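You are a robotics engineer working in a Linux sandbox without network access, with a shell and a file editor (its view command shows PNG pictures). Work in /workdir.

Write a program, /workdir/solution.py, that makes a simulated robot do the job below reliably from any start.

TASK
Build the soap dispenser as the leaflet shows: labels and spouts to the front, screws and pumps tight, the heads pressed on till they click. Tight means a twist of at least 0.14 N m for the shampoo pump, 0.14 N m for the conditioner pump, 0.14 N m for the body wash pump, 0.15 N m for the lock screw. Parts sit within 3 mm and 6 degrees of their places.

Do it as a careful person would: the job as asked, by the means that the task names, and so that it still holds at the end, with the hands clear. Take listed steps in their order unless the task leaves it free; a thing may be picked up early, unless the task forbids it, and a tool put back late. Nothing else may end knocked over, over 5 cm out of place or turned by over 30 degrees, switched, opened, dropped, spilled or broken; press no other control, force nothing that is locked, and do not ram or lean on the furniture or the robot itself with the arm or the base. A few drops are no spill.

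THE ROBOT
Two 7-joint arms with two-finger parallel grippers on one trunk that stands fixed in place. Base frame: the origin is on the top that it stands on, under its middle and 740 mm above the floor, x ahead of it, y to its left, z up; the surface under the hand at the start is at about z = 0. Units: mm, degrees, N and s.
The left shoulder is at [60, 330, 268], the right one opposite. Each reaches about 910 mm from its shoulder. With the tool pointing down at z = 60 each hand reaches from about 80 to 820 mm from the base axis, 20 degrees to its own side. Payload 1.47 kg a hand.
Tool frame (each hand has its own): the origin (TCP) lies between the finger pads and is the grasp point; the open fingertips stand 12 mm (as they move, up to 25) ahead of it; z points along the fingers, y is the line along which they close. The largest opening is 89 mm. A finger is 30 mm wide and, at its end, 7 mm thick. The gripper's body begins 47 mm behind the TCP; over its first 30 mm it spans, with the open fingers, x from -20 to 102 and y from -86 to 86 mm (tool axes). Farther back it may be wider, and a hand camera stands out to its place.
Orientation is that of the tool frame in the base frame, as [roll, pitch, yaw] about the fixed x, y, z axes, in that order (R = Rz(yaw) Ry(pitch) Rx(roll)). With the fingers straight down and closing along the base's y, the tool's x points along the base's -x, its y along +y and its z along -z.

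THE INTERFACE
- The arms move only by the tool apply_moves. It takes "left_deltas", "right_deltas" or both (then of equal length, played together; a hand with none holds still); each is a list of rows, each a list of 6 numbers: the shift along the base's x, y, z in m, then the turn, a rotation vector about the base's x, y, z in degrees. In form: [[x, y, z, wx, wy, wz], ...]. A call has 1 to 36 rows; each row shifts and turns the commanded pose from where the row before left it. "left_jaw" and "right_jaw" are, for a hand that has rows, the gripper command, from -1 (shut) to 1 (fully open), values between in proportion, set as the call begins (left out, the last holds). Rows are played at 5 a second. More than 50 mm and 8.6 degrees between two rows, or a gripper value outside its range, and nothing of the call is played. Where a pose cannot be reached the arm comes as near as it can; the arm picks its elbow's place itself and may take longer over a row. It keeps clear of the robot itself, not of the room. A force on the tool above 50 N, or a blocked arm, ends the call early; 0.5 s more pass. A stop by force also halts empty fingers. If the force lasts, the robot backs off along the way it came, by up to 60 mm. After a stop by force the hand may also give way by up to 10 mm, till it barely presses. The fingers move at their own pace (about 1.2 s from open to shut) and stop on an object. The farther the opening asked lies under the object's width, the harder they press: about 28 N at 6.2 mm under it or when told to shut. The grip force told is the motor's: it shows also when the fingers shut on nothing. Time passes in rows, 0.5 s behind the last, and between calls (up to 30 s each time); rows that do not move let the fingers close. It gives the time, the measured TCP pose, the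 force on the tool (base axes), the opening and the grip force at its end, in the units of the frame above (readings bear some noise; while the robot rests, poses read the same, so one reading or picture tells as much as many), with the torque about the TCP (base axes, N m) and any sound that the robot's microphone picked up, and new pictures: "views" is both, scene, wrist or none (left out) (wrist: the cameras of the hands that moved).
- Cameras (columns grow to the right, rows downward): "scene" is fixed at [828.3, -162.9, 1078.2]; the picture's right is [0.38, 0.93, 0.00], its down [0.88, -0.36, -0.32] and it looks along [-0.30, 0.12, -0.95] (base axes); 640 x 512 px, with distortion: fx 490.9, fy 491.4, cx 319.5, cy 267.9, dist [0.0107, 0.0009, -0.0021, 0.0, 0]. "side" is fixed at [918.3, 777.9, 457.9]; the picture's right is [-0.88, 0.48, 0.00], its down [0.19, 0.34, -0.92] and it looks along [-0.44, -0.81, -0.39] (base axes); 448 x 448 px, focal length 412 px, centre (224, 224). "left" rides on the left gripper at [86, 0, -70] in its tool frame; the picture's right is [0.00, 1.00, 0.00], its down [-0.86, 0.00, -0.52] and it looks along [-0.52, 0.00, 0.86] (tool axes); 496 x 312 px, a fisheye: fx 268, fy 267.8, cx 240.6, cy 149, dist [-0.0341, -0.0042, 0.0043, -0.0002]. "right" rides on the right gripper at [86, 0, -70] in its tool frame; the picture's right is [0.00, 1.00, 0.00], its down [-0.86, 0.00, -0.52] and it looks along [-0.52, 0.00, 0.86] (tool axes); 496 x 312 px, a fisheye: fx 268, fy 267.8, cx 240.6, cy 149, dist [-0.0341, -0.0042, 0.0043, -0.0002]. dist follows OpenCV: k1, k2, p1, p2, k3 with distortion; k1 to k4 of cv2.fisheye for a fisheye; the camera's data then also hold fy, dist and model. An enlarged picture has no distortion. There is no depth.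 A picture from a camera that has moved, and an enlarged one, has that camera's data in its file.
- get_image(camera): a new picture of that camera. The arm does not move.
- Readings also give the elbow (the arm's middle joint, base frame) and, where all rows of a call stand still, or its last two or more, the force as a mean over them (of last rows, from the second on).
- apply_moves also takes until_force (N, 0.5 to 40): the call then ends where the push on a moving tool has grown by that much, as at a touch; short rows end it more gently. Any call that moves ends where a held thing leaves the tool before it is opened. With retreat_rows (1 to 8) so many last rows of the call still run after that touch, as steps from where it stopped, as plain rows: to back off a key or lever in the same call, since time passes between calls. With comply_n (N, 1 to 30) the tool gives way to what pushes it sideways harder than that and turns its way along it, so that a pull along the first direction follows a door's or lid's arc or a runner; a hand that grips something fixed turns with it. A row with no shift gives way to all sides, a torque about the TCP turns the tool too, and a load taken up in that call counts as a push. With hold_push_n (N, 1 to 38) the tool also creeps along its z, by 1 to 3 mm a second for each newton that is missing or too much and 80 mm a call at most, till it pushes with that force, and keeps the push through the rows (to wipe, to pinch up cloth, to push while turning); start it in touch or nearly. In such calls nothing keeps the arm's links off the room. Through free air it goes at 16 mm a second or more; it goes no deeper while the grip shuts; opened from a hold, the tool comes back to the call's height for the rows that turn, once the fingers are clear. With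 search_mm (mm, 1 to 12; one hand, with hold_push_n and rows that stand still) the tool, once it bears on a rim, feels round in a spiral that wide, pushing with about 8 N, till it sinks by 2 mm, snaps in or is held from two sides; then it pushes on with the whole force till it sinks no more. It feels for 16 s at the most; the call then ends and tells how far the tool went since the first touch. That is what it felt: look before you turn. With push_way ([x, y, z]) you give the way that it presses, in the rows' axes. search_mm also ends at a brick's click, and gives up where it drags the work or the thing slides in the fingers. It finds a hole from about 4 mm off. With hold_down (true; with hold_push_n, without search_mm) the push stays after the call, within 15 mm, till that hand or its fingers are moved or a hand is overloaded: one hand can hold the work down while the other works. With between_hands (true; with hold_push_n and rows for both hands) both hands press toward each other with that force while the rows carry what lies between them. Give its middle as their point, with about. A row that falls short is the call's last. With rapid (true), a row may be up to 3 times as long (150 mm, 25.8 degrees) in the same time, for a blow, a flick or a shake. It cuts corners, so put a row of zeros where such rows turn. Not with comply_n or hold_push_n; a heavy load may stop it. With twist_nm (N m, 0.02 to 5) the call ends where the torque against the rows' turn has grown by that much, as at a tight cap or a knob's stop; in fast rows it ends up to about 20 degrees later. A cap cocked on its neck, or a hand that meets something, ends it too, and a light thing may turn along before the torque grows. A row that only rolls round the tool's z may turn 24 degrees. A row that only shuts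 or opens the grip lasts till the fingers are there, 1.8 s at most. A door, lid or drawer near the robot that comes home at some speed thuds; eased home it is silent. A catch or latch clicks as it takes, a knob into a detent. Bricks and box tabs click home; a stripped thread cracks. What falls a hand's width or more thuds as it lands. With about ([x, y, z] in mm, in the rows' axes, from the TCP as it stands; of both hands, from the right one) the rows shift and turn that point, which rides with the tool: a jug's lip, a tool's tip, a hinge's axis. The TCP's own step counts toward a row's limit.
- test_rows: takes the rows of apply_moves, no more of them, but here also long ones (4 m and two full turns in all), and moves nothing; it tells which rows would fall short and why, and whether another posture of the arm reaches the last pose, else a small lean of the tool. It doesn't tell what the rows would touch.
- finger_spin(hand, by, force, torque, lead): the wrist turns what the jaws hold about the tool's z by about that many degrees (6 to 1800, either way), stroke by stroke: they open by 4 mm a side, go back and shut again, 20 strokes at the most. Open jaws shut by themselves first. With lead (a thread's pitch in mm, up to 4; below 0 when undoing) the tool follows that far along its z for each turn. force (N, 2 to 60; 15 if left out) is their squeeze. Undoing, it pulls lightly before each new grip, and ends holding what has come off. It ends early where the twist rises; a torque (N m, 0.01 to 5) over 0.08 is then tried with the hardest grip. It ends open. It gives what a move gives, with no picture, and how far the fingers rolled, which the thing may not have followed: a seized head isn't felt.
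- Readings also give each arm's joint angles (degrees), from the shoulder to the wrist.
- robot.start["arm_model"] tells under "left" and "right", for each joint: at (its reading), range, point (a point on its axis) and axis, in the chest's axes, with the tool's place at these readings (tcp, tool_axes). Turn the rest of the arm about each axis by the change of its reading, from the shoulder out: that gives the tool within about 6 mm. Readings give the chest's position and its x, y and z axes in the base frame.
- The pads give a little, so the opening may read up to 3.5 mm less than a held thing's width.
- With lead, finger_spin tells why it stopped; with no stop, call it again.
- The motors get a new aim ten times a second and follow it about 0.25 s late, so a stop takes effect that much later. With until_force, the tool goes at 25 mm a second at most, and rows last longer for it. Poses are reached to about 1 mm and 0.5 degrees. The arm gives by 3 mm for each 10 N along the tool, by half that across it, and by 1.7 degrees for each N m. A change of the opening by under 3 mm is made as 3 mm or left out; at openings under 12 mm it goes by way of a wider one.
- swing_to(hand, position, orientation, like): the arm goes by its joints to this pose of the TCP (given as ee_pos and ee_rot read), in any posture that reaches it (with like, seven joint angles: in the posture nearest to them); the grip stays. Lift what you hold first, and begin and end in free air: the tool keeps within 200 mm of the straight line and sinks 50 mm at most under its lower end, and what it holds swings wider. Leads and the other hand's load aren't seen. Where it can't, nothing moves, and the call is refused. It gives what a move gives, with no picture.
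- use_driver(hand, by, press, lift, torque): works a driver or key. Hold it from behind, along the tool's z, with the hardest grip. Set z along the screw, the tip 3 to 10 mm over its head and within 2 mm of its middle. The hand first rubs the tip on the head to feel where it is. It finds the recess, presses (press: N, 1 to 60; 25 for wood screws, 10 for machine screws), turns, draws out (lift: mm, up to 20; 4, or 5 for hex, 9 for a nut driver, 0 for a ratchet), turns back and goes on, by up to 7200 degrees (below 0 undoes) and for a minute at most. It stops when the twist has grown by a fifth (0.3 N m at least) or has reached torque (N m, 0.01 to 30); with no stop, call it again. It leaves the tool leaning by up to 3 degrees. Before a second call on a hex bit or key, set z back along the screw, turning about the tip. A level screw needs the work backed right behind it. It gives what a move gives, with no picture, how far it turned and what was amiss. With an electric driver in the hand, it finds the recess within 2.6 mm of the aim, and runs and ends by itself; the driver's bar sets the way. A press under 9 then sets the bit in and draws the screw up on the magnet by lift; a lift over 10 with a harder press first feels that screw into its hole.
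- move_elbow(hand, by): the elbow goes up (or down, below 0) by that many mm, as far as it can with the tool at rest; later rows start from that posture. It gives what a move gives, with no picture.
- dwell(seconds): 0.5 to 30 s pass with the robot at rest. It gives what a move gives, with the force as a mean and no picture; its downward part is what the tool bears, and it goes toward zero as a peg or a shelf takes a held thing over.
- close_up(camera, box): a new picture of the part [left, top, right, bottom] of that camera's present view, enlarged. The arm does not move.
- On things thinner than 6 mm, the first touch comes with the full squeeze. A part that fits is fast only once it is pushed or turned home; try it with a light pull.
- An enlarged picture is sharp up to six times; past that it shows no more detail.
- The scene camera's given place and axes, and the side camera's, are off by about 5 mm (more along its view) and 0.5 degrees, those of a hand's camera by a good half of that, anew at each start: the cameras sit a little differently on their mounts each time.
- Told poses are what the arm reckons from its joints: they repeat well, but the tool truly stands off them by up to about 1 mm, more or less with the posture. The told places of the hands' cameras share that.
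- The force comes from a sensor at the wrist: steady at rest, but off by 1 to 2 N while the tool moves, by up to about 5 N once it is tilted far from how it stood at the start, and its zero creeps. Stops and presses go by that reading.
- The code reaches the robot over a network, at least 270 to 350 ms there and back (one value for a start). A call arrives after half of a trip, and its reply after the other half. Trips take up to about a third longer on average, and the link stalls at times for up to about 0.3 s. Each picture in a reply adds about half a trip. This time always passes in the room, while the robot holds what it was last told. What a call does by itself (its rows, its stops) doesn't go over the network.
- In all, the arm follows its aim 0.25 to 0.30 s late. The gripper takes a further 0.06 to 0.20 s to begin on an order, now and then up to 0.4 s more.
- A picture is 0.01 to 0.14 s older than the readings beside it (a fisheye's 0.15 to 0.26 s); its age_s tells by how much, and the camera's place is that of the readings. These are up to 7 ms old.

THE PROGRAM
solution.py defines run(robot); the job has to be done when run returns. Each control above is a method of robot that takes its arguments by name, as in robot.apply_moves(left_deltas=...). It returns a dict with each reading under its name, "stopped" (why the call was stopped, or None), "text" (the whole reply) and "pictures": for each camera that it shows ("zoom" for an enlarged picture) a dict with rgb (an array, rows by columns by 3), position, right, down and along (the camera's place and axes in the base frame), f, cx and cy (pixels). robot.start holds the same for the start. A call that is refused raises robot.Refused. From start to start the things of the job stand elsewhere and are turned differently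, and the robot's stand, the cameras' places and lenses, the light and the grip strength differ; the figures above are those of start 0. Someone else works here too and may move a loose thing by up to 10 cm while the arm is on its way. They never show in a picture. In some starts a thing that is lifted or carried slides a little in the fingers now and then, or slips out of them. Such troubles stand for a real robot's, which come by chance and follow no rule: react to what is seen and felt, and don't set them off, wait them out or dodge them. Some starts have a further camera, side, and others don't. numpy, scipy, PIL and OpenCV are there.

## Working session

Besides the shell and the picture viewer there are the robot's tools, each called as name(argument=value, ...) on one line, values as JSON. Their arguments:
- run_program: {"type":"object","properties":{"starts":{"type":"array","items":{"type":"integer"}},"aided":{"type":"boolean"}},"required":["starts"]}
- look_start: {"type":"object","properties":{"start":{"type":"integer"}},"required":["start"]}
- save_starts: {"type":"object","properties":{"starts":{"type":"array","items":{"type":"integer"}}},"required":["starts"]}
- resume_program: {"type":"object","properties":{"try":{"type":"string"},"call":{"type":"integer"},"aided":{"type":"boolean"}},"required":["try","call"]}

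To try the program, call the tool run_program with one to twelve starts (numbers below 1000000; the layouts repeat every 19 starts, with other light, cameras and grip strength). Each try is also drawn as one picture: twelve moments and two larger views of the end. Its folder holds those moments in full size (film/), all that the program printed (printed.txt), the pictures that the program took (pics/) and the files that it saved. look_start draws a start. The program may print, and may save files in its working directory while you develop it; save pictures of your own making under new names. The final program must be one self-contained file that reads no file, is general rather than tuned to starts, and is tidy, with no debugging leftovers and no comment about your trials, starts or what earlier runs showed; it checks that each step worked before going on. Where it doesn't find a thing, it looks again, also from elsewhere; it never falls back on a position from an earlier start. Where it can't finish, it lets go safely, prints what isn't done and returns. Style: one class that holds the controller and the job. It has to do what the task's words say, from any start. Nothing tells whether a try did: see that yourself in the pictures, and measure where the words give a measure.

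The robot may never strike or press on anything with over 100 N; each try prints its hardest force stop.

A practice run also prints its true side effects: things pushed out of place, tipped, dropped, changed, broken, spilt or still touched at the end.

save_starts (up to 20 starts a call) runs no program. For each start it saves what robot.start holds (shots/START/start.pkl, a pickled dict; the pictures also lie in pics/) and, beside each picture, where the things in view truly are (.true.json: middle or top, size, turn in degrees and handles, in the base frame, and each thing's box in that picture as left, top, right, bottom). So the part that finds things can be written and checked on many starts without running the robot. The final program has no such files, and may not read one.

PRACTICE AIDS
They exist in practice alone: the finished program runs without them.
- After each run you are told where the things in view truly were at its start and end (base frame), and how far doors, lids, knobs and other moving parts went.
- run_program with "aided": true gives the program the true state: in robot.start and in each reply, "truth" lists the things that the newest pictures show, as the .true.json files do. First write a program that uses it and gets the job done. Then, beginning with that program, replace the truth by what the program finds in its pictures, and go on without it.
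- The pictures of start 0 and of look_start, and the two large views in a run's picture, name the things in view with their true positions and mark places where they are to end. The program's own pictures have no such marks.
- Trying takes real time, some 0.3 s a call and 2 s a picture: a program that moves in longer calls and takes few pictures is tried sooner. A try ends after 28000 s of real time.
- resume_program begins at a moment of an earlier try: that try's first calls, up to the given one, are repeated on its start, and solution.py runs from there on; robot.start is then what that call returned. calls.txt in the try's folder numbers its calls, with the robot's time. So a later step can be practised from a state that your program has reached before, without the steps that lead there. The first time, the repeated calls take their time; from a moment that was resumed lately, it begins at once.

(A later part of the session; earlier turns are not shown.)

```bash
cd /workdir && sed -n 228,580p src/e_robot.py
```

```text
        else:
            half = np.maximum((high - low) / 2, size[0] / 12)
            middle = np.clip((low + high) / 2, half, size - half)
            box = [int(round(value)) for value in (*(middle - half), *(middle + half))]
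            picture = self.call("close_up", camera=camera, box=box)["pictures"]["zoom"]
            picture = shrunk(picture, np.linalg.norm(points.mean(0) - told[:3, 3]) / picture["f"] / 0.12)
        if camera not in SIDES:
            return make_view(picture, self.mounts[camera])
        self.tools[camera] = camera_pose(picture) @ inv(CAMERA)
        hand = grown(gripper(round(self.gap(camera)))[:-2], 1.2)
        return make_view(picture, self.mounts[camera], [(hand, self.tools[camera])])

    def look_from(self, hand, yaw, ahead, height, model, pose, margin):
        """A view of a thing from the side toward yaw, with the tool so far that way and so high."""
        arm = apply(flat(*pose[:2, 3], 0, yaw), [ahead, 0, 0])[:2] - shoulder(hand)[:2]
        place = shoulder(hand)[:2] + arm * min(1, 655 / np.linalg.norm(arm))
        self.travel(hand, shift(*place, height) @ downward(yaw), stay_high=True)
        return self.look(hand, (model, pose), margin=margin)

    def overview(self):
        """The table as the scene camera sees it with both arms aside, in three enlarged views."""
        for hand in SIDES:
            self.park(hand)
        return [self.look("scene", ((Solid(420, 400, 1, 0, 100),), shift(510, y)), margin=0) for y in (-340, 0, 340)]

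    def scout(self, area):
        """An area of the table as the hand cameras see it from high above."""
        (back, front), (right, left) = area
        views = []
        for y in np.linspace(right + 90, left - 90, math.ceil((left - right) / 240)):
            pose = shift((back + front) / 2, y)
            views.append(self.look_from(self.nearer_hand(pose), 0, 90, 290, RIM, pose, 100))
        return views

    def find(self, views, name, area):
        """The best place for a thing in the views, and how well they bear it out."""
        part, model = PARTS[name], self.looks(name)[0]
        poses = search(views, part, area, self.tint)
        if name in TRAYS:
            poses = [pose for each in poses[:3] for pose in turned(each, 90)]
        if name in self.places:
            poses.append(self.places[name].copy())
        fits = []
        for pose in poses:
            if name in FIXTURES:
                pose, score = fit(views, model, pose, (4, 4, 9, 0, 0, 1.5), step=2.0)
                pose = flat(*pose[:2, 3], 0, yaw_of(pose))
            else:
                pose = flat(*pose[:2, 3], part.floor * self.on_tray(pose[:3, 3]), yaw_of(pose))
                pose, score = fit(views, model, pose, (4.5, 4.5, 0, 0, 0, 4 * bool(part.period)), step=1.5)
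            if part.colour:
                score *= min(1, colour_share(views, part, pose, self.tint) / 0.3)
            fits.append((pose, score * self.vacant(name, pose)))
        self.note("find", name, fits)
        return best_of(fits)

    def vacant(self, name, pose):
        """Whether no other thing of its like is known to lie at this pose."""
        like = FIXTURES if name in FIXTURES else ("stand", "yoke", "grid", "pan")
        return name not in like or all(apart(self.places[other], pose) > (150 if name in FIXTURES else 30)
                                       for other in like if other != name and other in self.places)

    def locate(self, views, name):
        """Finds a thing in the views, first on the trays; tells whether it did."""
        for area in ([] if name in FIXTURES else [self.area(*TRAYS, margin=0)]) + [TABLE]:
            pose, score = self.find(views, name, area)
            if score > SURE:
                self.places[name] = pose
                return True
        return False

    def seek(self, views, name):
        """Finds a thing in the views or else with the hand cameras."""
        if not self.locate(views, name) and not self.locate(self.scout(((330, 690), (-540, 540))), name):
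            raise Failed(f"the {name} is not to be found")

    def survey(self):
        """Finds everything but the screws, and how the cameras sit."""
        views = self.overview()
        for name in FIXTURES:
            self.seek(views, name)
        self.calibrate("scene", FIXTURES, [views], 9)
        rough, self.tint = self.places["stand"], table_tint(views, self.places["stand"])
        for hand in SIDES:
            stand = self.places["stand"]
            close = [self.look_from(hand, bearing(hand, stand) + spin, 40, height, STAND, stand, 10)
                     for spin, height in ((-115, 175), (-40, 215), (40, 165), (115, 190))]
            self.places["stand"] = fit(close, STAND, stand, (24, 24, 0, 0, 0, 3), step=3.0)[0]
            self.calibrate(hand, ["stand"], [[view] for view in close], 8)
        correction = self.places["stand"] @ inv(rough)
        for view in views:
            view["pose"] = correction @ view["pose"]
        self.mounts["scene"] = inv(views[0]["told"]) @ views[0]["pose"]
        for name in TRAYS:
            self.places[name] = correction @ self.places[name]
        for name in PARTS:
            if name not in FIXTURES:
                self.seek(views, name)

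    def calibrate(self, camera, names, groups, span):
        """Finds how a camera sits from things on the table; each group of views is from one place."""
        for spans, step in (((span, span, span, 0, 0, 1), 2.0), ((1, 1, 1, 0, 0, 0.5), 1.0)):
            sightings = []
            for name in names:
                model, seen = model_of(name), []
                for views in groups:
                    pose = fit(views, model, self.places[name], spans, step=step)[0]
                    view = max(views, key=lambda each: len(visible_edges(each, model, pose, 8.0)[0]))
                    seen.append((view, refine(views, model, pose, pose, (2, 2, 2, 1, 1, 1))))
                sightings.append((model, seen))
            self.mounts[camera], poses = calibrate(sightings)
            self.places.update(zip(names, poses))
            for view in sum(groups, []):
                view["pose"] = view["told"] @ self.mounts[camera]
        scores = [agreement(views, STAND, self.places["stand"]) for views in groups]
        self.note("calibrated", camera, self.mounts[camera], self.places["stand"], scores)
        if min(scores) < SURE:
            raise Failed(f"the {camera} camera does not show the stand where it was")

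    def note(self, *arguments):
        pass

    def find_screws(self):
        """Finds the screws that are not yet mounted, standing or lying."""
        for name in SCREWS:
            self.places.pop(name, None)
        missing, found = [name for name in SCREWS if name not in self.mounted], []
        block = apply(self.places["pump tray"], [*BLOCK, 17])
        for views, area in ((self.overview, self.area("pump tray", margin=60)), (self.overview, TABLE),
                            (lambda: self.scout(self.area("pump tray", margin=0)), self.area("pump tray", margin=60))):
            for spot in dark_spots(views(), area, block, self.world(), self.tint)[:5]:
                if all(apart(shift(*spot), pose @ shift(z=12)) > 15 for pose in found):
                    pose, score = self.inspect(spot)
                    found += [pose] * (score > SURE)
                    self.places.update(zip(missing, sorted(found, key=lean_of)))
                    if len(found) == len(missing):
                        return
        raise Failed("a screw is not to be found")

    def inspect(self, spot):
        """The pose of a screw on the floor near a spot as seen from two sides, and how well it is borne out."""
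        spot = shift(*spot[:2], TRAY_FLOOR * self.on_tray(spot))
        hand = self.nearer_hand(shift(y=100) @ spot)
        views = [self.look_from(hand, bearing(hand, spot) + spin, 10, 75, (rod(60, 0, 26),), spot, 4) for spin in (-60, 60)]
        if apart(spot, self.places["pump tray"]) < 170:
            self.measure(views, "pump tray", (4, 4, 0, 0, 0, 0.3))
        pose, score = fit_screw(views, spot, self.world())
        self.note("inspect", pose, score)
        return pose, score

    def examine(self, name):
        """Measures a part from two sides, in case it is higher, lower or more aslant than was thought."""
        model, pose = model_of(name), self.places[name]
        if name in SCREWS and pose[2, 3] < 50:
            pose, score = self.inspect(apply(self.places.pop(name), [0, 0, 12]))
        else:
            hand, others, spin = self.nearer_hand(pose), self.world(name), 5 * (HANDLING[kind_of(name)].period > 30)
            top = apply(pose, surface(model))[:, 2].max()
            views = [self.look_from(hand, bearing(hand, pose) + side, 35, top + 75, model, pose, 20) for side in (-55, 55)]
            pivot = flat(*apply(pose, [0, 0, model[-1].high]), yaw_of(pose))
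            pose = fit(views, model, pose, (12, 12, 12, 0, 3, spin), others, 2.0, pivot)[0]
            pose = refine(views, model, pose, pivot, (2, 2, 2, 4, 4, spin), others)
            score = agreement(views, model, pose, others)
            self.note("examined", name, pose, score)
            if lean_of(pose) < 1.5:
                pose = flat(*pose[:3, 3], yaw_of(pose))
        if score < SURE:
            raise Failed(f"the {name} is not where it should be")
        self.places[name] = pose

    def face_front(self, name):
        """Turns a flask's known pose so that its front is the side with the label."""
        hand = self.nearer_hand(self.places[name])
        *faces, last = sorted(turned(self.places[name], 90), key=lambda pose: pose[0, 1])
        for pose in faces:
            view = self.look_from(hand, yaw_of(pose) - 90, 45, 185, FLASK, pose, 10)
            pose, score = fit([view], FLASK, pose, (8, 8, 0, 0, 0, 4), self.world(name))
            if score < SURE:
                raise Failed(f"the {name} is not where it was")
            if shows_label(view, pose):
                break
        else:
            pose = last
        self.places[name] = pose

    def measure(self, views, name, spans):
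        """Corrects a thing's known pose if the views show it near there; tells how well they do."""
        model, names = self.looks(name)
        others = self.world(*names) + ([self.held()] if self.load else [])
        pose, score = fit(views, model, self.pose_of(name), spans, others, max(1.0, max(spans[:3]) / 7))
        if score > SURE and name in self.mounted:
            self.mounted[name] = inv(self.places["stand"]) @ pose
        elif score > SURE:
            self.places[name] = pose
        return score

    def expect(self, views, name, spans):
        if self.measure(views, name, spans) < SURE:
            raise Failed(f"the {name} is not where it should be")

    def check_load(self, view, widely):
        """Measures how the held part sits in the fingers, where it may have slid."""
        hand, name, grip, width = self.load[:4]
        model, pose, others = model_of(name), self.tools[hand] @ grip, self.world()
        pads = self.tools[hand] @ shift(z=fingertip(width) - 5)
        if kind_of(name) == "head":  # it may turn between the pads
            pose = fit([view], model, pose, (0.5, 0.5, 0, 0, 0, 25), others)[0]
        snug = (1.0, 0.5, 0.15, 0.4, 0.6, 0.5)
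        pose, score = fit([view], model, pose, snug, others, pivot=pads)
        steps = [(0, 0, z, 0, tilt, 0) for z in (0, 12, 24) for tilt in (0, -12, 12)] if widely else [np.zeros(6)]
        slid, better = best_of(fit([view], model, stepped(pose, pads, step), (7, 0.4, 6, 0.3, 6, 0.3), others, 1.2, pads)
                               for step in steps)
        if better > max(score + 0.08, SURE) and differ(pose, slid, 1.5, 2.5):
            self.note("slid", name, inv(pose) @ slid, score, better)
            pose, score = slid, better
        # Most parts sit in the fingers just as they were measured before, unless they clearly moved.
        moved = np.linalg.norm(apply(pose - self.tools[hand] @ grip, surface(model)), axis=1).max()
        self.note("moved", round(moved, 1))
        if score > SURE and (moved > 2.8 or name in SCREWS):
            self.load = self.load._replace(grip=inv(self.tools[hand]) @ pose)

    # ---- planning

    def reliefs(self, without=None):
        return [relief(self.obstacles(without), margin) for margin in (0.4, 3.5, 55)]

    def strains(self, name, options, poses, reliefs):
        """For each hand and hold, the least strain with the part at one of the poses, and that pose."""
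        rise = min(HANDLING[kind_of(name)].depth, 109 if kind_of(name) == "pump" else 21) + 35
        table = np.array([[strain(hand, pose @ hold.pose, hold.opening, rise, reliefs) for pose in poses]
                          for hand, hold in options])
        return table.min(1), [poses[index] for index in table.argmin(1)]

    def ease(self, name, pose, reliefs):
        """The least strain with which a part at this pose can be gripped."""
        options = [(hand, hold) for hand in SIDES for hold in holds(kind_of(name))]
        return self.strains(name, options, turned(pose, HANDLING[kind_of(name)].period), reliefs)[0].min()

    def hemmed_in(self, name):
        return name in self.places and self.ease(name, self.places[name], self.reliefs(name)) == np.inf

    def spare_places(self, name):
        """Poses on free floor of the trays at which a part may be set aside; each with its equals."""
        near, period, places = relief(self.world(name), 22), HANDLING[kind_of(name)].period, []
        for tray in TRAYS:
            for x in range(-105, 106, 35):
                for y in range(-90, 91, 30):
                    spot = self.places[tray] @ shift(x, y, TRAY_FLOOR)
                    postures = [turned(pose, period) for pose in turned(spot, 30)[:period // 30]]
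                    if name in SCREWS:
                        postures += [[pose @ LYING] for pose in turned(spot, 30)]
                    places += [poses for poses in postures
                               if ground(near, apply(poses[0], surface(model_of(name)))).max() <= TRAY_FLOOR + 1]
        return places

    def plan(self, name, seats):
        """How to carry a part to one of its equal seats, setting it aside to grip it anew if need be.

        Gives the hand, the hold, the part's pose for it, where to carry it, and whether that is aside.
        """
        kind, reliefs = kind_of(name), self.reliefs(name)
        options = [(hand, hold) for hand in SIDES for hold in holds(kind)]
        takes, starts = self.strains(name, options, turned(self.places[name], HANDLING[kind].period), reliefs)
        costs, goals = self.strains(name, options, seats, reliefs)
        extras = np.array([hold.cost for _, hold in options])
        costs, aside = costs + extras, np.zeros(len(options), bool)
        if (takes + costs).min() == np.inf and takes.min() < np.inf and kind != "pump":
            useful = np.flatnonzero((takes + extras <= np.sort(takes + extras)[:10].max()) & (takes < np.inf)
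                                    | (costs < np.inf) | (extras < 0.5))
            options, starts, goals = ([each[index] for index in useful] for each in (options, starts, goals))
            takes, extras, costs, aside = (each[useful] for each in (takes, extras, costs, aside))
            spare = [self.strains(name, options, poses, reliefs) for poses in self.spare_places(name)]
            table = np.array([strains + apart(poses[0], self.places[name]) / 800 for strains, poses in spare])
            table = table.reshape(-1, len(options))
            for _ in range(2):
                via = table + (table + costs).min(1, keepdims=True) + extras + 20
                for index in np.flatnonzero(via.min(0, initial=np.inf) < costs):
                    place = via[:, index].argmin()
                    costs[index], goals[index], aside[index] = via[place, index], spare[place][1][index], True
        best = np.argmin(takes + costs)
        self.note("plan", name, options[best], takes[best], costs[best], starts[best], goals[best], aside[best])
        if takes[best] + costs[best] == np.inf:
            raise Failed(f"there is no way to grip the {name}")
        hand, hold = options[best]
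        if strain(hand, starts[best] @ hold.pose, opening_for(hold.width), 35, reliefs) < takes[best] + 0.3:
            hold = hold._replace(opening=opening_for(hold.width))
        return hand, hold, starts[best], goals[best], aside[best]

    # ---- taking and placing

    def approach(self, name, seats, span):
        """Brings the hand that suits over a part and measures it within span; gives the score and the plan."""
        hand, hold, pose, goal, aside = self.plan(name, seats)
        self.places[name], model, tool = pose, model_of(name), pose @ hold.pose
        over = apply(pose, surface(model))[:, 2].max() + 25 - apply(tool, surface(gripper(hold.opening)))[:, 2].min()
        self.travel(hand, shift(z=over) @ tool, hold.opening)
        spin = 0 if HANDLING[kind_of(name)].period == 30 and upright(pose) else 5
        score = self.measure([self.look(hand, (model, pose), margin=11)], name, (span, span, 0, 0, 0, spin))
        return score, (hand, hold, over, goal, aside)

    def take(self, name, target, seat):
        """Picks a part up so that it can go to its seat, a pose in the target's frame."""
        frame = self.pose_of(target)
        seats = turned(frame @ seat, HANDLING[kind_of(name)].period)
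        score, plan = (0, None) if name in SCREWS and self.places[name][2, 3] < 50 else self.approach(name, seats, 8)
        if score < CLEAR:
            self.examine(name)
            plan = self.approach(name, seats, 1.5)[1]
        hand, hold, over, goal, aside = plan
        tool = self.places[name] @ hold.pose
        self.reach(hand, shift(z=over - 3) @ tool, shift(z=over - 18) @ tool, step=15, rest=0)
        if self.lower(hand, shift(z=3) @ tool, 6, step=5, beyond=0) > 3 or self.lower(hand, tool, 3, 1, beyond=0) > 2.5:
            raise Failed(f"the fingers met something over the {name}")
        self.jaws(hand, 0)
        if abs(self.gap(hand) - hold.width) > 4 - 2 * (hold.width < 8):
            raise Failed(f"the fingers did not close on the {name}")
        origin = self.places.pop(name)
        self.load = Load(hand, name, inv(self.tools[hand]) @ origin, hold.width, origin, goal if aside else inv(frame) @ goal, aside)
        if not self.rise(hand, 20, step=5, until_force=7):
            self.move(hand, tool, step=2)
            self.places[name] = origin
            self.let_go()
            raise Failed(f"the {name} does not come free")
        if HANDLING[kind_of(name)].depth > 30:
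            self.rise(hand, HANDLING[kind_of(name)].depth - 10)

    def shove(self, name):
        """Pushes a lying screw with one finger, sideways or back, to where it can be gripped."""
        reliefs, pose, hand = self.reliefs(name), self.places[name], self.nearer_hand(self.places["pump tray"])
        options = [(np.inf, None, None, None, None)]
        for spin, distance in product(range(0, 181, 15), (15, 30, 45)):
            frame = flat(*(pose @ inv(LYING))[:3, 3], yaw_of(self.places["pump tray"]) + spin)
            if ground(reliefs[0], apply(frame, [[x, 0, 0] for x in range(distance + 5)])).max() > frame[2, 3] + 1:
                continue
            rear = apply(inv(frame) @ pose, surface(SCREW))[:, 0].min() - 5
            ways = []
            for gap, side, way, pitch, roll in product((14, 28), (-1, 1), (-1, 1), (0, 15, 30), (0, 15)):
                finger = turn(x=-roll * side) @ grasp((0, -side * (gap + 7) / 2, 0), 90 - 90 * way, -way * pitch, gap, way * CORNER)
                start, end = (frame @ shift(rear + x, 0, 8.4) @ finger for x in (-3, distance))
                ways.append((sum(strain(hand, tool, gap, 30, reliefs) for tool in (start, end)), gap, start, end))
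            cost, *way = min(ways, key=lambda each: each[0])
            push = shift(*distance * frame[:3, 0])
            if cost < np.inf:
                options.append((cost + min(self.ease(name, push @ pose, reliefs), 20) - distance / 30, *way, push))
        cost, gap, start, end, push = min(options, key=lambda option: option[0])
        self.note("shove", cost, hand, gap, start, end)
        if cost == np.inf:
            raise Failed(f"there is no way to free the {name}")
        self.travel(hand, shift(z=35) @ start, gap)
        if self.lower(hand, start, 3, step=3, beyond=0) < 3:
            self.move(hand, shift(z=self.tools[hand][2, 3] - start[2, 3]) @ end, step=3, until_force=8)
        self.rise(hand, 30)
        self.places[name] = push @ pose
```

```bash
cd /workdir && cat src/a_geom.py src/c_parts.py src/d_search.py
```

```text
"""Builds the soap dispenser of the leaflet with two arms.

Every part is a small solid model whose edges are fitted to pictures. The scene camera tells
roughly where things are; the hand cameras, calibrated on the stand, measure each part before it
is gripped, again in the fingers, and the place where it goes. Lengths are mm, angles degrees.
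"""
import math
import re
from collections import namedtuple
from functools import lru_cache, partial
from itertools import product

import cv2
import numpy as np
from scipy.fft import fft2, ifft2
from scipy.optimize import least_squares
from scipy.spatial.transform import Rotation


# ---------------------------------------------------------------- poses (4 x 4 matrices)

def shift(x=0.0, y=0.0, z=0.0):
    pose = np.eye(4)
    pose[:3, 3] = x, y, z
    return pose


def turn(x=0.0, y=0.0, z=0.0):
    pose = np.eye(4)
    pose[:3, :3] = Rotation.from_rotvec([x, y, z], degrees=True).as_matrix()
    return pose


def flat(x, y, z, yaw):
    return shift(x, y, z) @ turn(z=yaw)


def nudge(step):
    """The pose for six numbers: a shift and a rotation vector."""
    return shift(*step[:3]) @ turn(*step[3:])


def inv(pose):
    return np.linalg.inv(pose)


def apply(pose, points):
    return np.asarray(points, float) @ pose[:3, :3].T + pose[:3, 3]


def heading(vector):
    return math.degrees(math.atan2(vector[1], vector[0]))


def yaw_of(pose):
    return heading(pose[:, 0])


def lean_of(pose):
    return math.degrees(math.acos(np.clip(pose[2, 2], -1, 1)))


def wrap(angle, period=360.0):
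    return (angle + period / 2) % period - period / 2


def apart(a, b):
    """The distance of two poses, seen from above."""
    return float(np.linalg.norm(a[:2, 3] - b[:2, 3]))


def differ(a, b, distance, angle):
    error = inv(a) @ b
    return (np.linalg.norm(error[:3, 3]) > distance
            or Rotation.from_matrix(error[:3, :3]).magnitude() > math.radians(angle))


def downward(yaw, pitch=0.0):
    """The tool pointing down with its camera toward yaw; pitch swings the fingers that way."""
    return turn(z=yaw) @ turn(x=180) @ turn(y=pitch)



# ---------------------------------------------------------------- the parts

TRAY_FLOOR = 4.0
PLATE, POST_TOP, PAN_FLOOR, NECK_TOP, STEM_TOP = 10.0, 115.0, 4.0, 126.0, 139.0
POCKET_Y, POCKET_PITCH, POST_X, PAN_Y = 20.0, 62.0, 104.0, -34.0
COLOURS = ("orange", "green", "blue")  # from left to right, as on the leaflet
CHROMAS = {"orange": (0.39, -0.48), "green": (-0.37, -0.31), "blue": (-0.40, 0.45), "yellow": (0.22, -1.07)}

# Models stand on z = 0 with their front toward -y; a head's spout points along x.
STAND = (Solid(229.3, 118.9, 1, 0, PLATE, 0, 0.5),
         Solid(179.9, 53.8, 1.5, PLATE, 19.8, 0, POCKET_Y),
         *(Solid(47.3, 47.3, 0.1, PLATE, 19.9, k * POCKET_PITCH, POCKET_Y, "hole") for k in (-1, 0, 1)),
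         Solid(177.3, 47.2, 1.5, PLATE, 13, 0, PAN_Y), Solid(171.1, 41.1, 0.1, PLATE, 13, 0, PAN_Y, "hole"),
         *(rod(13.9, PLATE, POST_TOP, k * POST_X, POCKET_Y) for k in (-1, 1)),
         *(rod(6, POST_TOP, POST_TOP, k * POST_X, POCKET_Y, "mark") for k in (-1, 1)))
PAN = (Solid(169.8, 39.8, 2, 0, 14), Solid(164.2, 34.3, 0.1, PAN_FLOOR, 14, 0, 0, "hole"))
GRID = (Solid(161.8, 32, 1.5, 0, 3), Solid(24, 7.7, 1.5, 3, 23),
        *(Solid(4.5, 21.9, 0.1, 3, 3, side * (21.9 + 10.5 * k), 0, "mark") for side in (-1, 1) for k in range(6)))
FLASK = (Solid(45.8, 45.8, 4.9, 0.7, 104.7), rod(24.8, 104.7, NECK_TOP), rod(17.4, NECK_TOP, NECK_TOP, kind="mark"))
YOKE = (Solid(227.4, 39.7, 8.2, 0, 6), *(rod(27, 0, 6, k * POCKET_PITCH, 0, "hole") for k in (-1, 0, 1)),
        *(rod(7.3, 0, 6, k * POST_X, 0, "hole") for k in (-1, 1)))
SCREW = (rod(5.9, 0.3, 18), rod(9.8, 18, 23.5))
PUMP = (rod(4.2, 0, 82), rod(13, 92, 105), rod(32.8, 105.4, 121.2), rod(30, 123, 123, kind="mark"),
        rod(7.3, 123, 137.5), rod(5, STEM_TOP, STEM_TOP, kind="mark"))
HEAD = (rod(22, 0, 16), rod(19, 17.8, 17.8, kind="mark"), Solid(36, 7.9, 1.5, 12.5, 16, 28, 0))
KEY = (rod(5.6, 0, 94), Solid(55.5, 17.5, 4, 94.3, 110.3))
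RIM = (Solid(280, 270, 10, 0, 11.5), Solid(270, 260, 5, TRAY_FLOOR, 11.5, 0, 0, "hole"))
FLASK_TRAY = (*RIM, *(Solid(8, 78, 0.5, TRAY_FLOOR, 14, k * 85) for k in (-1, 1)))
BLOCK, HOLDER = (20, -108), (90, -108)  # where a tray holds the screws and the key
PUMP_TRAY = (*RIM, Solid(171, 38, 1, 111, 116, 0, 105), *(Solid(9, 38, 1, TRAY_FLOOR, 111, k * 81, 105) for k in (-1, 1)),
             Solid(71.8, 22, 2, TRAY_FLOOR, 16, *BLOCK), *(rod(6.6, 16, 16, x, -108, "mark") for x in (-2, 42)),
             Solid(31.7, 31.7, 2, TRAY_FLOOR, 44, *HOLDER))

LYING = shift(-11.9, 0, 2.4) @ turn(y=82)  # a screw on its side, its middle over the origin and its head toward x

# Floor: the height at which a part waits. Level: the height of the outline that a search looks
# for. Period: the turn that leaves that outline the same.
Part = namedtuple("Part", "model floor level period colour", defaults=(None,))
PARTS = {"stand": Part(STAND, 0, 14, 360),
         "pump tray": Part(PUMP_TRAY, 0, 11.5, 180), "flask tray": Part(FLASK_TRAY, 0, 11.5, 180),
         "yoke": Part(YOKE, 14, 6, 180), "grid": Part(GRID, TRAY_FLOOR, 3, 180), "pan": Part(PAN, TRAY_FLOOR, 14, 180),
         "key": Part(KEY, TRAY_FLOOR, 110, 180, "yellow"),
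         **{f"{colour} flask": Part(FLASK, TRAY_FLOOR, 104, 90, colour) for colour in COLOURS},
         **{f"{colour} pump": Part(PUMP, 11, 122, 0, colour) for colour in COLOURS},
         **{f"{colour} head": Part(HEAD, TRAY_FLOOR, 17, 360, colour) for colour in COLOURS}}
TRAYS = ("pump tray", "flask tray")
FIXTURES = ("stand", *TRAYS)
SCREWS = ("first screw", "second screw")
TABLE = ((250, 760), (-600, 600))

# The fingers close on this width, with the middle of their ends at this point, turned by one of
# the yaws and leaning by up to pitch. Period: the turn that does not matter to the part's seat.
# Depth: how far the part goes into its seat. Within: so near its seat it is past all it could catch on.
Handling = namedtuple("Handling", "width point yaws pitch period depth within")
HANDLING = {"pan": Handling(2.8, (0, -18.6, 11.5), (0, 180), 10, 180, 3.5, 1.6),
            "grid": Handling(8, (0, 0, 16.5), (0, 180), 10, 180, 10, 3),
            "flask": Handling(46, (0, 0, 69), (0, 180), 12, 360, 10, 3),
            "yoke": Handling(40, (0, 0, 6.2), (0, 180), 0, 180, 21, 4),
            "screw": Handling(9.8, (0, 0, 24.5), (0,), 24, 30, 11.5, 2.5),
            "pump": Handling(33, (0, 0, 115), (0,), 12, 30, 109, 1.9),
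            "head": Handling(22, (0, 0, 8.5), (0, -15, 15, 180, 165, 195), 10, 360, 10, 8.2)}

# Long parts go in tipped by an angle about an edge this far from their middle. The edge is that
# of holes (way 1) or the part's own (way -1).
Tipping = namedtuple("Tipping", "angle edge way")
TIPPING = {"grid": Tipping(12, 16, -1), "yoke": Tipping(20, 13.5, 1)}


def kind_of(name):
    return name.split()[-1]


def model_of(name):
    return SCREW if name in SCREWS else PARTS[name].model


def upright(pose):
    return lean_of(pose) < 45


def turned(pose, period):
    """A pose at all the turns about its upright axis that are a period apart."""
    return [pose @ turn(z=spin) for spin in range(0, 360, period if upright(pose) else 360)]


# ---------------------------------------------------------------- the arms

SIDES = {"left": 1, "right": -1}
CAMERA = shift(86.2, 0, -70.35) @ turn(y=-31.15) @ turn(z=90)  # a hand camera in the tool's frame
LONGEST = 640.0  # from a shoulder to its wrist
CORNER = 10.5    # from the middle of a finger's end to the centre of a rounded corner

Hold = namedtuple("Hold", "pose width opening cost")  # the tool in a part's frame


def fingertip(gap):
    """How far the fingertips stand ahead of the TCP at an opening."""
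    return math.sqrt(55 ** 2 - ((gap - 17) / 2) ** 2) - 29.5


@lru_cache(maxsize=None)
def gripper(gap):
    """The hand in the tool's frame: fingers, links, body, the box on its back and, last, the camera."""
    tip = fingertip(gap)
    fingers = (Solid(width, depth, 0.1, tip - back, tip - front, 0, side * (gap + depth) / 2) for side in (-1, 1)
               for width, depth, front, back in ((24, 7, 0, 3), (31, 7, 3, 9), (31, 13.5, 9, 45),
                                                 (26, 30, 45, 58), (18, 46, 58, 85)))
    return (*fingers, Solid(52, 104, 12, -80, -47), Solid(64, 104, 16, -115, -80), Solid(76, 104, 20, -150, -115),
            Solid(24, 40, 0.1, -118, -80, -45), Solid(50, 12, 0.1, -130, -88, 60), Solid(34, 28, 0.1, -98, -66, 95))


def opening_for(width):
    return max(round(width + 10), 14)


def grasp(point, yaw, pitch, width, offset=0.0, roll=0.0):
    """The tool's pose with the fingers' ends, or a place this offset from their middle, at a point.

    Rolled, it stands back as far as its lower finger would sink.
    """
    back = abs(math.tan(math.radians(roll))) * (width / 2 + 8)
    return shift(*point) @ downward(yaw) @ turn(x=roll) @ turn(y=pitch) @ shift(-offset, 0, 5 - back - fingertip(width))


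@lru_cache(maxsize=None)
def holds(kind):
    """The ways to hold a kind of part."""
    width, point, yaws, steepest = HANDLING[kind][:4]
    pitches = np.linspace(-steepest, steepest, 2 * math.ceil(steepest / 12) + 1)
    result = [Hold(grasp(point, yaw, pitch, width, offset), width, opening_for(width), (abs(wrap(yaw, 180)) + abs(offset)) / 30)
              for yaw in yaws for pitch in pitches for offset in ((0, -7, 7) if kind == "head" else (0,))]
    if kind == "screw":
        # A lying screw is pinched with the fingers' lower corners: across its head or from end to end.
        head, middle = (8.7, 0, 5.7), (0, 0, 5.7)
        lying = [(head, 180, pitch, width, -CORNER, 0) for pitch in (45, 52)]
        for pitch, side in [(0, 0)] + [(way * pitch, -way) for pitch in (0, 12, 24) for way in (-1, 1)]:
            lying += [(head, yaw, pitch, width, CORNER * side, roll) for yaw in (0, 180) for roll in (0, -9, 9)]
            lying += [(middle, 90 * way + askew, pitch, 24, (CORNER + 3) * side, roll * way)
                      for way in (-1, 1) for askew in (0, -14, 14) for roll in (0, -9)]
        result += [Hold(inv(LYING) @ grasp(*grip), grip[3], round(grip[3] + 5),
                        grip[3] / 20 + (abs(grip[5]) + abs(wrap(grip[1], 90))) / 5) for grip in lying]
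    return result


def shoulder(hand):
    return np.array([60.0, 330.0 * SIDES[hand], 268.0])


def arm_line(hand, pose):
    """Points along the wrist and the forearm behind the tool; the first is where these two meet."""
    joint, *wrist = apply(pose, [[0, 0, -247], [0, 0, -190], [0, 0, -275]])
    arm = joint - shoulder(hand)
    across = arm - (arm @ pose[:3, 2]) * pose[:3, 2]
    joint = joint - 76 * across / np.linalg.norm(across)
    length = np.linalg.norm(joint - shoulder(hand))
    elbow = (joint + shoulder(hand)) / 2 + [0, 0, 0.4 * math.sqrt(max(LONGEST ** 2 - length ** 2, 0))]
    return np.array([joint, *wrist, *(joint + share * (elbow - joint) for share in (0.3, 0.6))])


def bearing(hand, pose):
    return heading(pose[:3, 3] - shoulder(hand))


def tool_yaw(pose):
    return heading(pose[:, 1]) + 90


def wrist_turn(hand, pose):
    """How far the tool is turned from the middle of the wrist's range."""
    return wrap(tool_yaw(pose) - bearing(hand, pose))


def strain(hand, pose, gap, rise, reliefs):
    """How awkward it is to come down on a pose from this rise; infinite if the arm cannot.

    The reliefs hold the things round about with a tight, a wide and a broad margin.
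    """
    lean, wound = 180 - lean_of(pose), abs(wrist_turn(hand, pose))
    if lean > 55 or wound > 160 - 0.8 * lean:
        return np.inf
    joints = arm_line(hand, pose)
    stretch = max(np.linalg.norm(joints[0] + [0, 0, up] - shoulder(hand)) for up in (0, rise))
    if stretch > LONGEST or headroom(reliefs[2], joints).min() < 55:
        return np.inf
    if joints[0, 2] < 250 and joints[0, 1] * SIDES[hand] < 150:  # so low, the forearm has to stay on its own side
        return np.inf
    local = surface(gripper(gap))
    points = apply(pose, local)
    tight, wide = headroom(reliefs[0], points), headroom(reliefs[1], points)
    if tight.min() < 0.2 or wide[local[:, 2] < -30].min() < 2.5:
        return np.inf
    return (wound / 115) ** 4 + (lean / 25) ** 2 + (max(stretch - 580, 0) / 50) ** 2 + 0.02 * (wide < 0).sum()


# ---------------------------------------------------------------- searching

def chroma(image):
    """Red and blue against green, whatever the brightness."""
    light = np.log(np.asarray(image, np.float32) + 6.0)
    return light[..., [0, 2]] - light[..., [1]]


def likeness(image, colour, tint):
    """How much pixels have a colour, from 0 to 1. Tint: the chroma of the bare table."""
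    wanted = np.array(CHROMAS[colour], np.float32)
    size = np.linalg.norm(wanted)
    seen = chroma(image) - np.float32(tint)
    along, across = seen @ wanted / size ** 2, seen @ (wanted[::-1] * np.float32([1, -1])) / size ** 2
    return np.clip(2.5 * along - 0.5, 0, 1) * np.exp(-(across / (0.45 * np.maximum(along, 0.4))) ** 2)


def overhead(views, level, area, cell):
    """The views laid flat on a level, rows along x; also each cell's place and whether it is seen."""
    xs, ys = (np.arange(low, high, cell) for low, high in area)
    places = np.stack(np.meshgrid(xs, ys, [level], indexing="ij"), -1)[:, :, 0]
    image, margin = np.zeros(places.shape, np.float32), np.zeros(places.shape[:2])
    for view in views:
        pixels = project(view, places)
        inside = np.minimum(pixels, np.array(view["image"].shape[1::-1]) - 1 - pixels).min(-1)
        better = inside > margin
        image[better], margin[better] = sample(view["image"], pixels)[better], inside[better]
    return image, places, margin > 2


def search(views, part, area, tint, cell=1.6, keep=7):
    """The likeliest poses of a part that stands somewhere in the area."""
    image, places, seen = overhead(views, part.floor + part.level, area, cell)
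    shape = [cv2.getOptimalDFTSize(size) for size in seen.shape]
    spectrum = fft2(edge_field(image, 1.2) @ np.complex64([1, 1j]) * seen, shape)
    points, tangents, shown = contour(part.model, np.array([0, 0, 1e4]), cell)
    near = shown & (np.abs(points[:, 2] - part.level) < 6) & (tangents[:, 2] == 0)
    points, tangents = points[near], tangents[near]
    count = max(1, round(math.radians(part.period) * np.abs(points[:, :2]).max() / cell / 2.5))
    best, yaws = np.zeros(seen.shape), np.zeros(seen.shape)
    for yaw in np.arange(count) * part.period / count:
        cells = np.round(apply(turn(z=yaw), points)[:, :2] / cell).astype(int) % shape
        stencil = np.zeros(shape, np.complex64)
        np.add.at(stencil, tuple(cells.T), (apply(turn(z=yaw), tangents) @ [1, -1j, 0]) ** 2 / len(points))
        score = ifft2(spectrum * fft2(stencil).conj()).real[:len(seen), :seen.shape[1]]
        yaws[score > best] = yaw
        best = np.maximum(best, score)
    if part.colour:
        best *= cv2.GaussianBlur(likeness(image, part.colour, tint), (0, 0), 6 / cell) + 0.2
    poses = []
    for _ in range(keep):
        index = np.unravel_index(np.argmax(best), best.shape)
        poses.append(flat(*places[index][:2], part.floor, yaws[index]))
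        best[np.linalg.norm(places - places[index], axis=2) < 8] = 0
    return poses


def dark_spots(views, area, near, others, tint):
    """The places of small dark things in the open; clear ones and those close to near come first."""
    image, places, seen = overhead(views, 17, area, 1.0)
    light = np.log(image.mean(2) + 10)
    dark = cv2.morphologyEx(light, cv2.MORPH_BLACKHAT, cv2.getStructuringElement(cv2.MORPH_ELLIPSE, (21, 21)))
    grey = np.exp(-((chroma(image) - np.float32(tint)) ** 2).sum(2) / 0.5 ** 2)
    dark = cv2.GaussianBlur(dark * grey, (0, 0), 3.0) * seen
    peaks = (dark == cv2.dilate(dark, np.ones((13, 13)))) & (dark > 0.1)
    ranks = dark[peaks] / (1 + (np.linalg.norm(places[peaks] - near, axis=1) / 70) ** 2)
    spots = places[peaks][np.argsort(-ranks)]
    spots = spots[ground(relief(others, 10), spots) < 100]
    return spots[np.any([in_sight(view, spots, others) for view in views], 0)]


def darkness(view, point):
    """How much darker than their surroundings the narrow things near a point show, from 0 to 1."""
    size = 2 * round(7 / grain(view, point)) + 1
    light = np.log(view["image"].max(2) + 4)
    return np.clip(cv2.morphologyEx(light, cv2.MORPH_BLACKHAT, np.ones((size, size))) / 0.8, 0, 1)


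def silhouette(view, dark, pose, others, shifts):
    """For level shifts of a screw's pose: how much darker it shows than a narrow band round it."""
    eye = apply(inv(pose), view["pose"][:3, 3])
    across = np.array([-eye[1], eye[0], 0]) / np.linalg.norm(eye[:2])
    spots = np.array([side * across + [0, 0, z] for z in np.arange(-5.25, 30, 1.5) for side in np.arange(-7.2, 7.3, 1.2)])
    behind = spots + 0.3 * (spots - eye)
    inner, rim, outer = (hidden(grown(SCREW, by), behind, eye) for by in (0, 0.9, 2.4))
    points = apply(pose, spots)
    weights = in_sight(view, apply(pose, spots + 0.03 * (eye - spots)), others) * inner / inner.sum()
    weights = weights - in_sight(view, points) * (outer & ~rim) / (outer & ~rim).sum()
    used = weights != 0
    return sample(dark, project(view, points[used] + shifts[:, None])) @ weights[used] if used.any() else np.zeros(len(shifts))


def fit_screw(views, spot, others):
    """The pose of a screw that stands or lies near a spot on the floor, and how well the views bear it out."""
    darks = [darkness(view, spot[:3, 3]) for view in views]

    def darkest(start, offsets):
        shifts = np.array([(x, y, 0.0) for x, y in product(offsets, repeat=2)])
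        scores = np.mean([silhouette(view, dark, start, others, shifts) for view, dark in zip(views, darks)], 0)
        return shift(*shifts[scores.argmax()]) @ start, scores.max()

    def edges(start, span, spin):
        pivot = shift(*apply(start, [0, 0, 12]))
        return fit(views, SCREW, start, (span, span, 0, 0, 0, spin * (not upright(start))), others, 1.2, pivot)

    starts = [spot] + [spot @ turn(z=yaw) @ LYING for yaw in range(0, 360, 10)]
    rough = sorted((darkest(start, np.arange(-14, 14.1)) for start in starts), key=lambda each: -each[1])
    fits = [edges(pose, 3, 8) for pose, _ in rough[:8]] + [edges(start, 8.5, 15) for start in starts[::3]]
    return best_of((pose, np.cbrt(score ** 2 * darkest(pose, [0])[1])) for pose, score in fits)


def colour_share(views, part, pose, tint):
    """How much of a part's faces shows its colour."""
    shares = [np.zeros(1)]
    for view in views:
        eye = apply(inv(pose), view["pose"][:3, 3])
        solid = max(part.model, key=lambda s: s.width * s.depth * (s.high - s.low))
        rim, normals = outline(solid, 3.0)
        rings = [np.column_stack([rim - 2.5 * normals, np.full(len(rim), solid.high)]),
                 np.column_stack([rim, np.full(len(rim), solid.high - 5)])]
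        points = np.vstack(rings)
        points = apply(pose, points[~hidden(part.model, points, eye)])
        points = points[in_sight(view, points)]
        if len(points):
            shares.append(likeness(sample(view["image"], project(view, points)), part.colour, tint))
    return float(np.concatenate(shares).mean())


def shows_label(view, pose):
    """Whether the front of a flask at this pose is paler in its middle than near its ends."""
    middle, ends = (np.median(sample(view["image"], project(view, apply(pose, points))).mean(1))
                    for points in ([[x, -23, z] for x in range(-12, 13, 4) for z in heights]
                                   for heights in (range(34, 80, 4), (12, 16, 93, 97))))
    return middle > 1.3 * ends


def table_tint(views, stand):
    """The chroma of the table round the stand."""
    rim, normals = outline(STAND[0], 6.0)
    points = apply(stand, np.column_stack([rim + 14 * normals, np.zeros(len(rim))]))
    return np.median(np.vstack([chroma(sample(view["image"], project(view, points)))[in_sight(view, points)]
                                for view in views]), axis=0)
```

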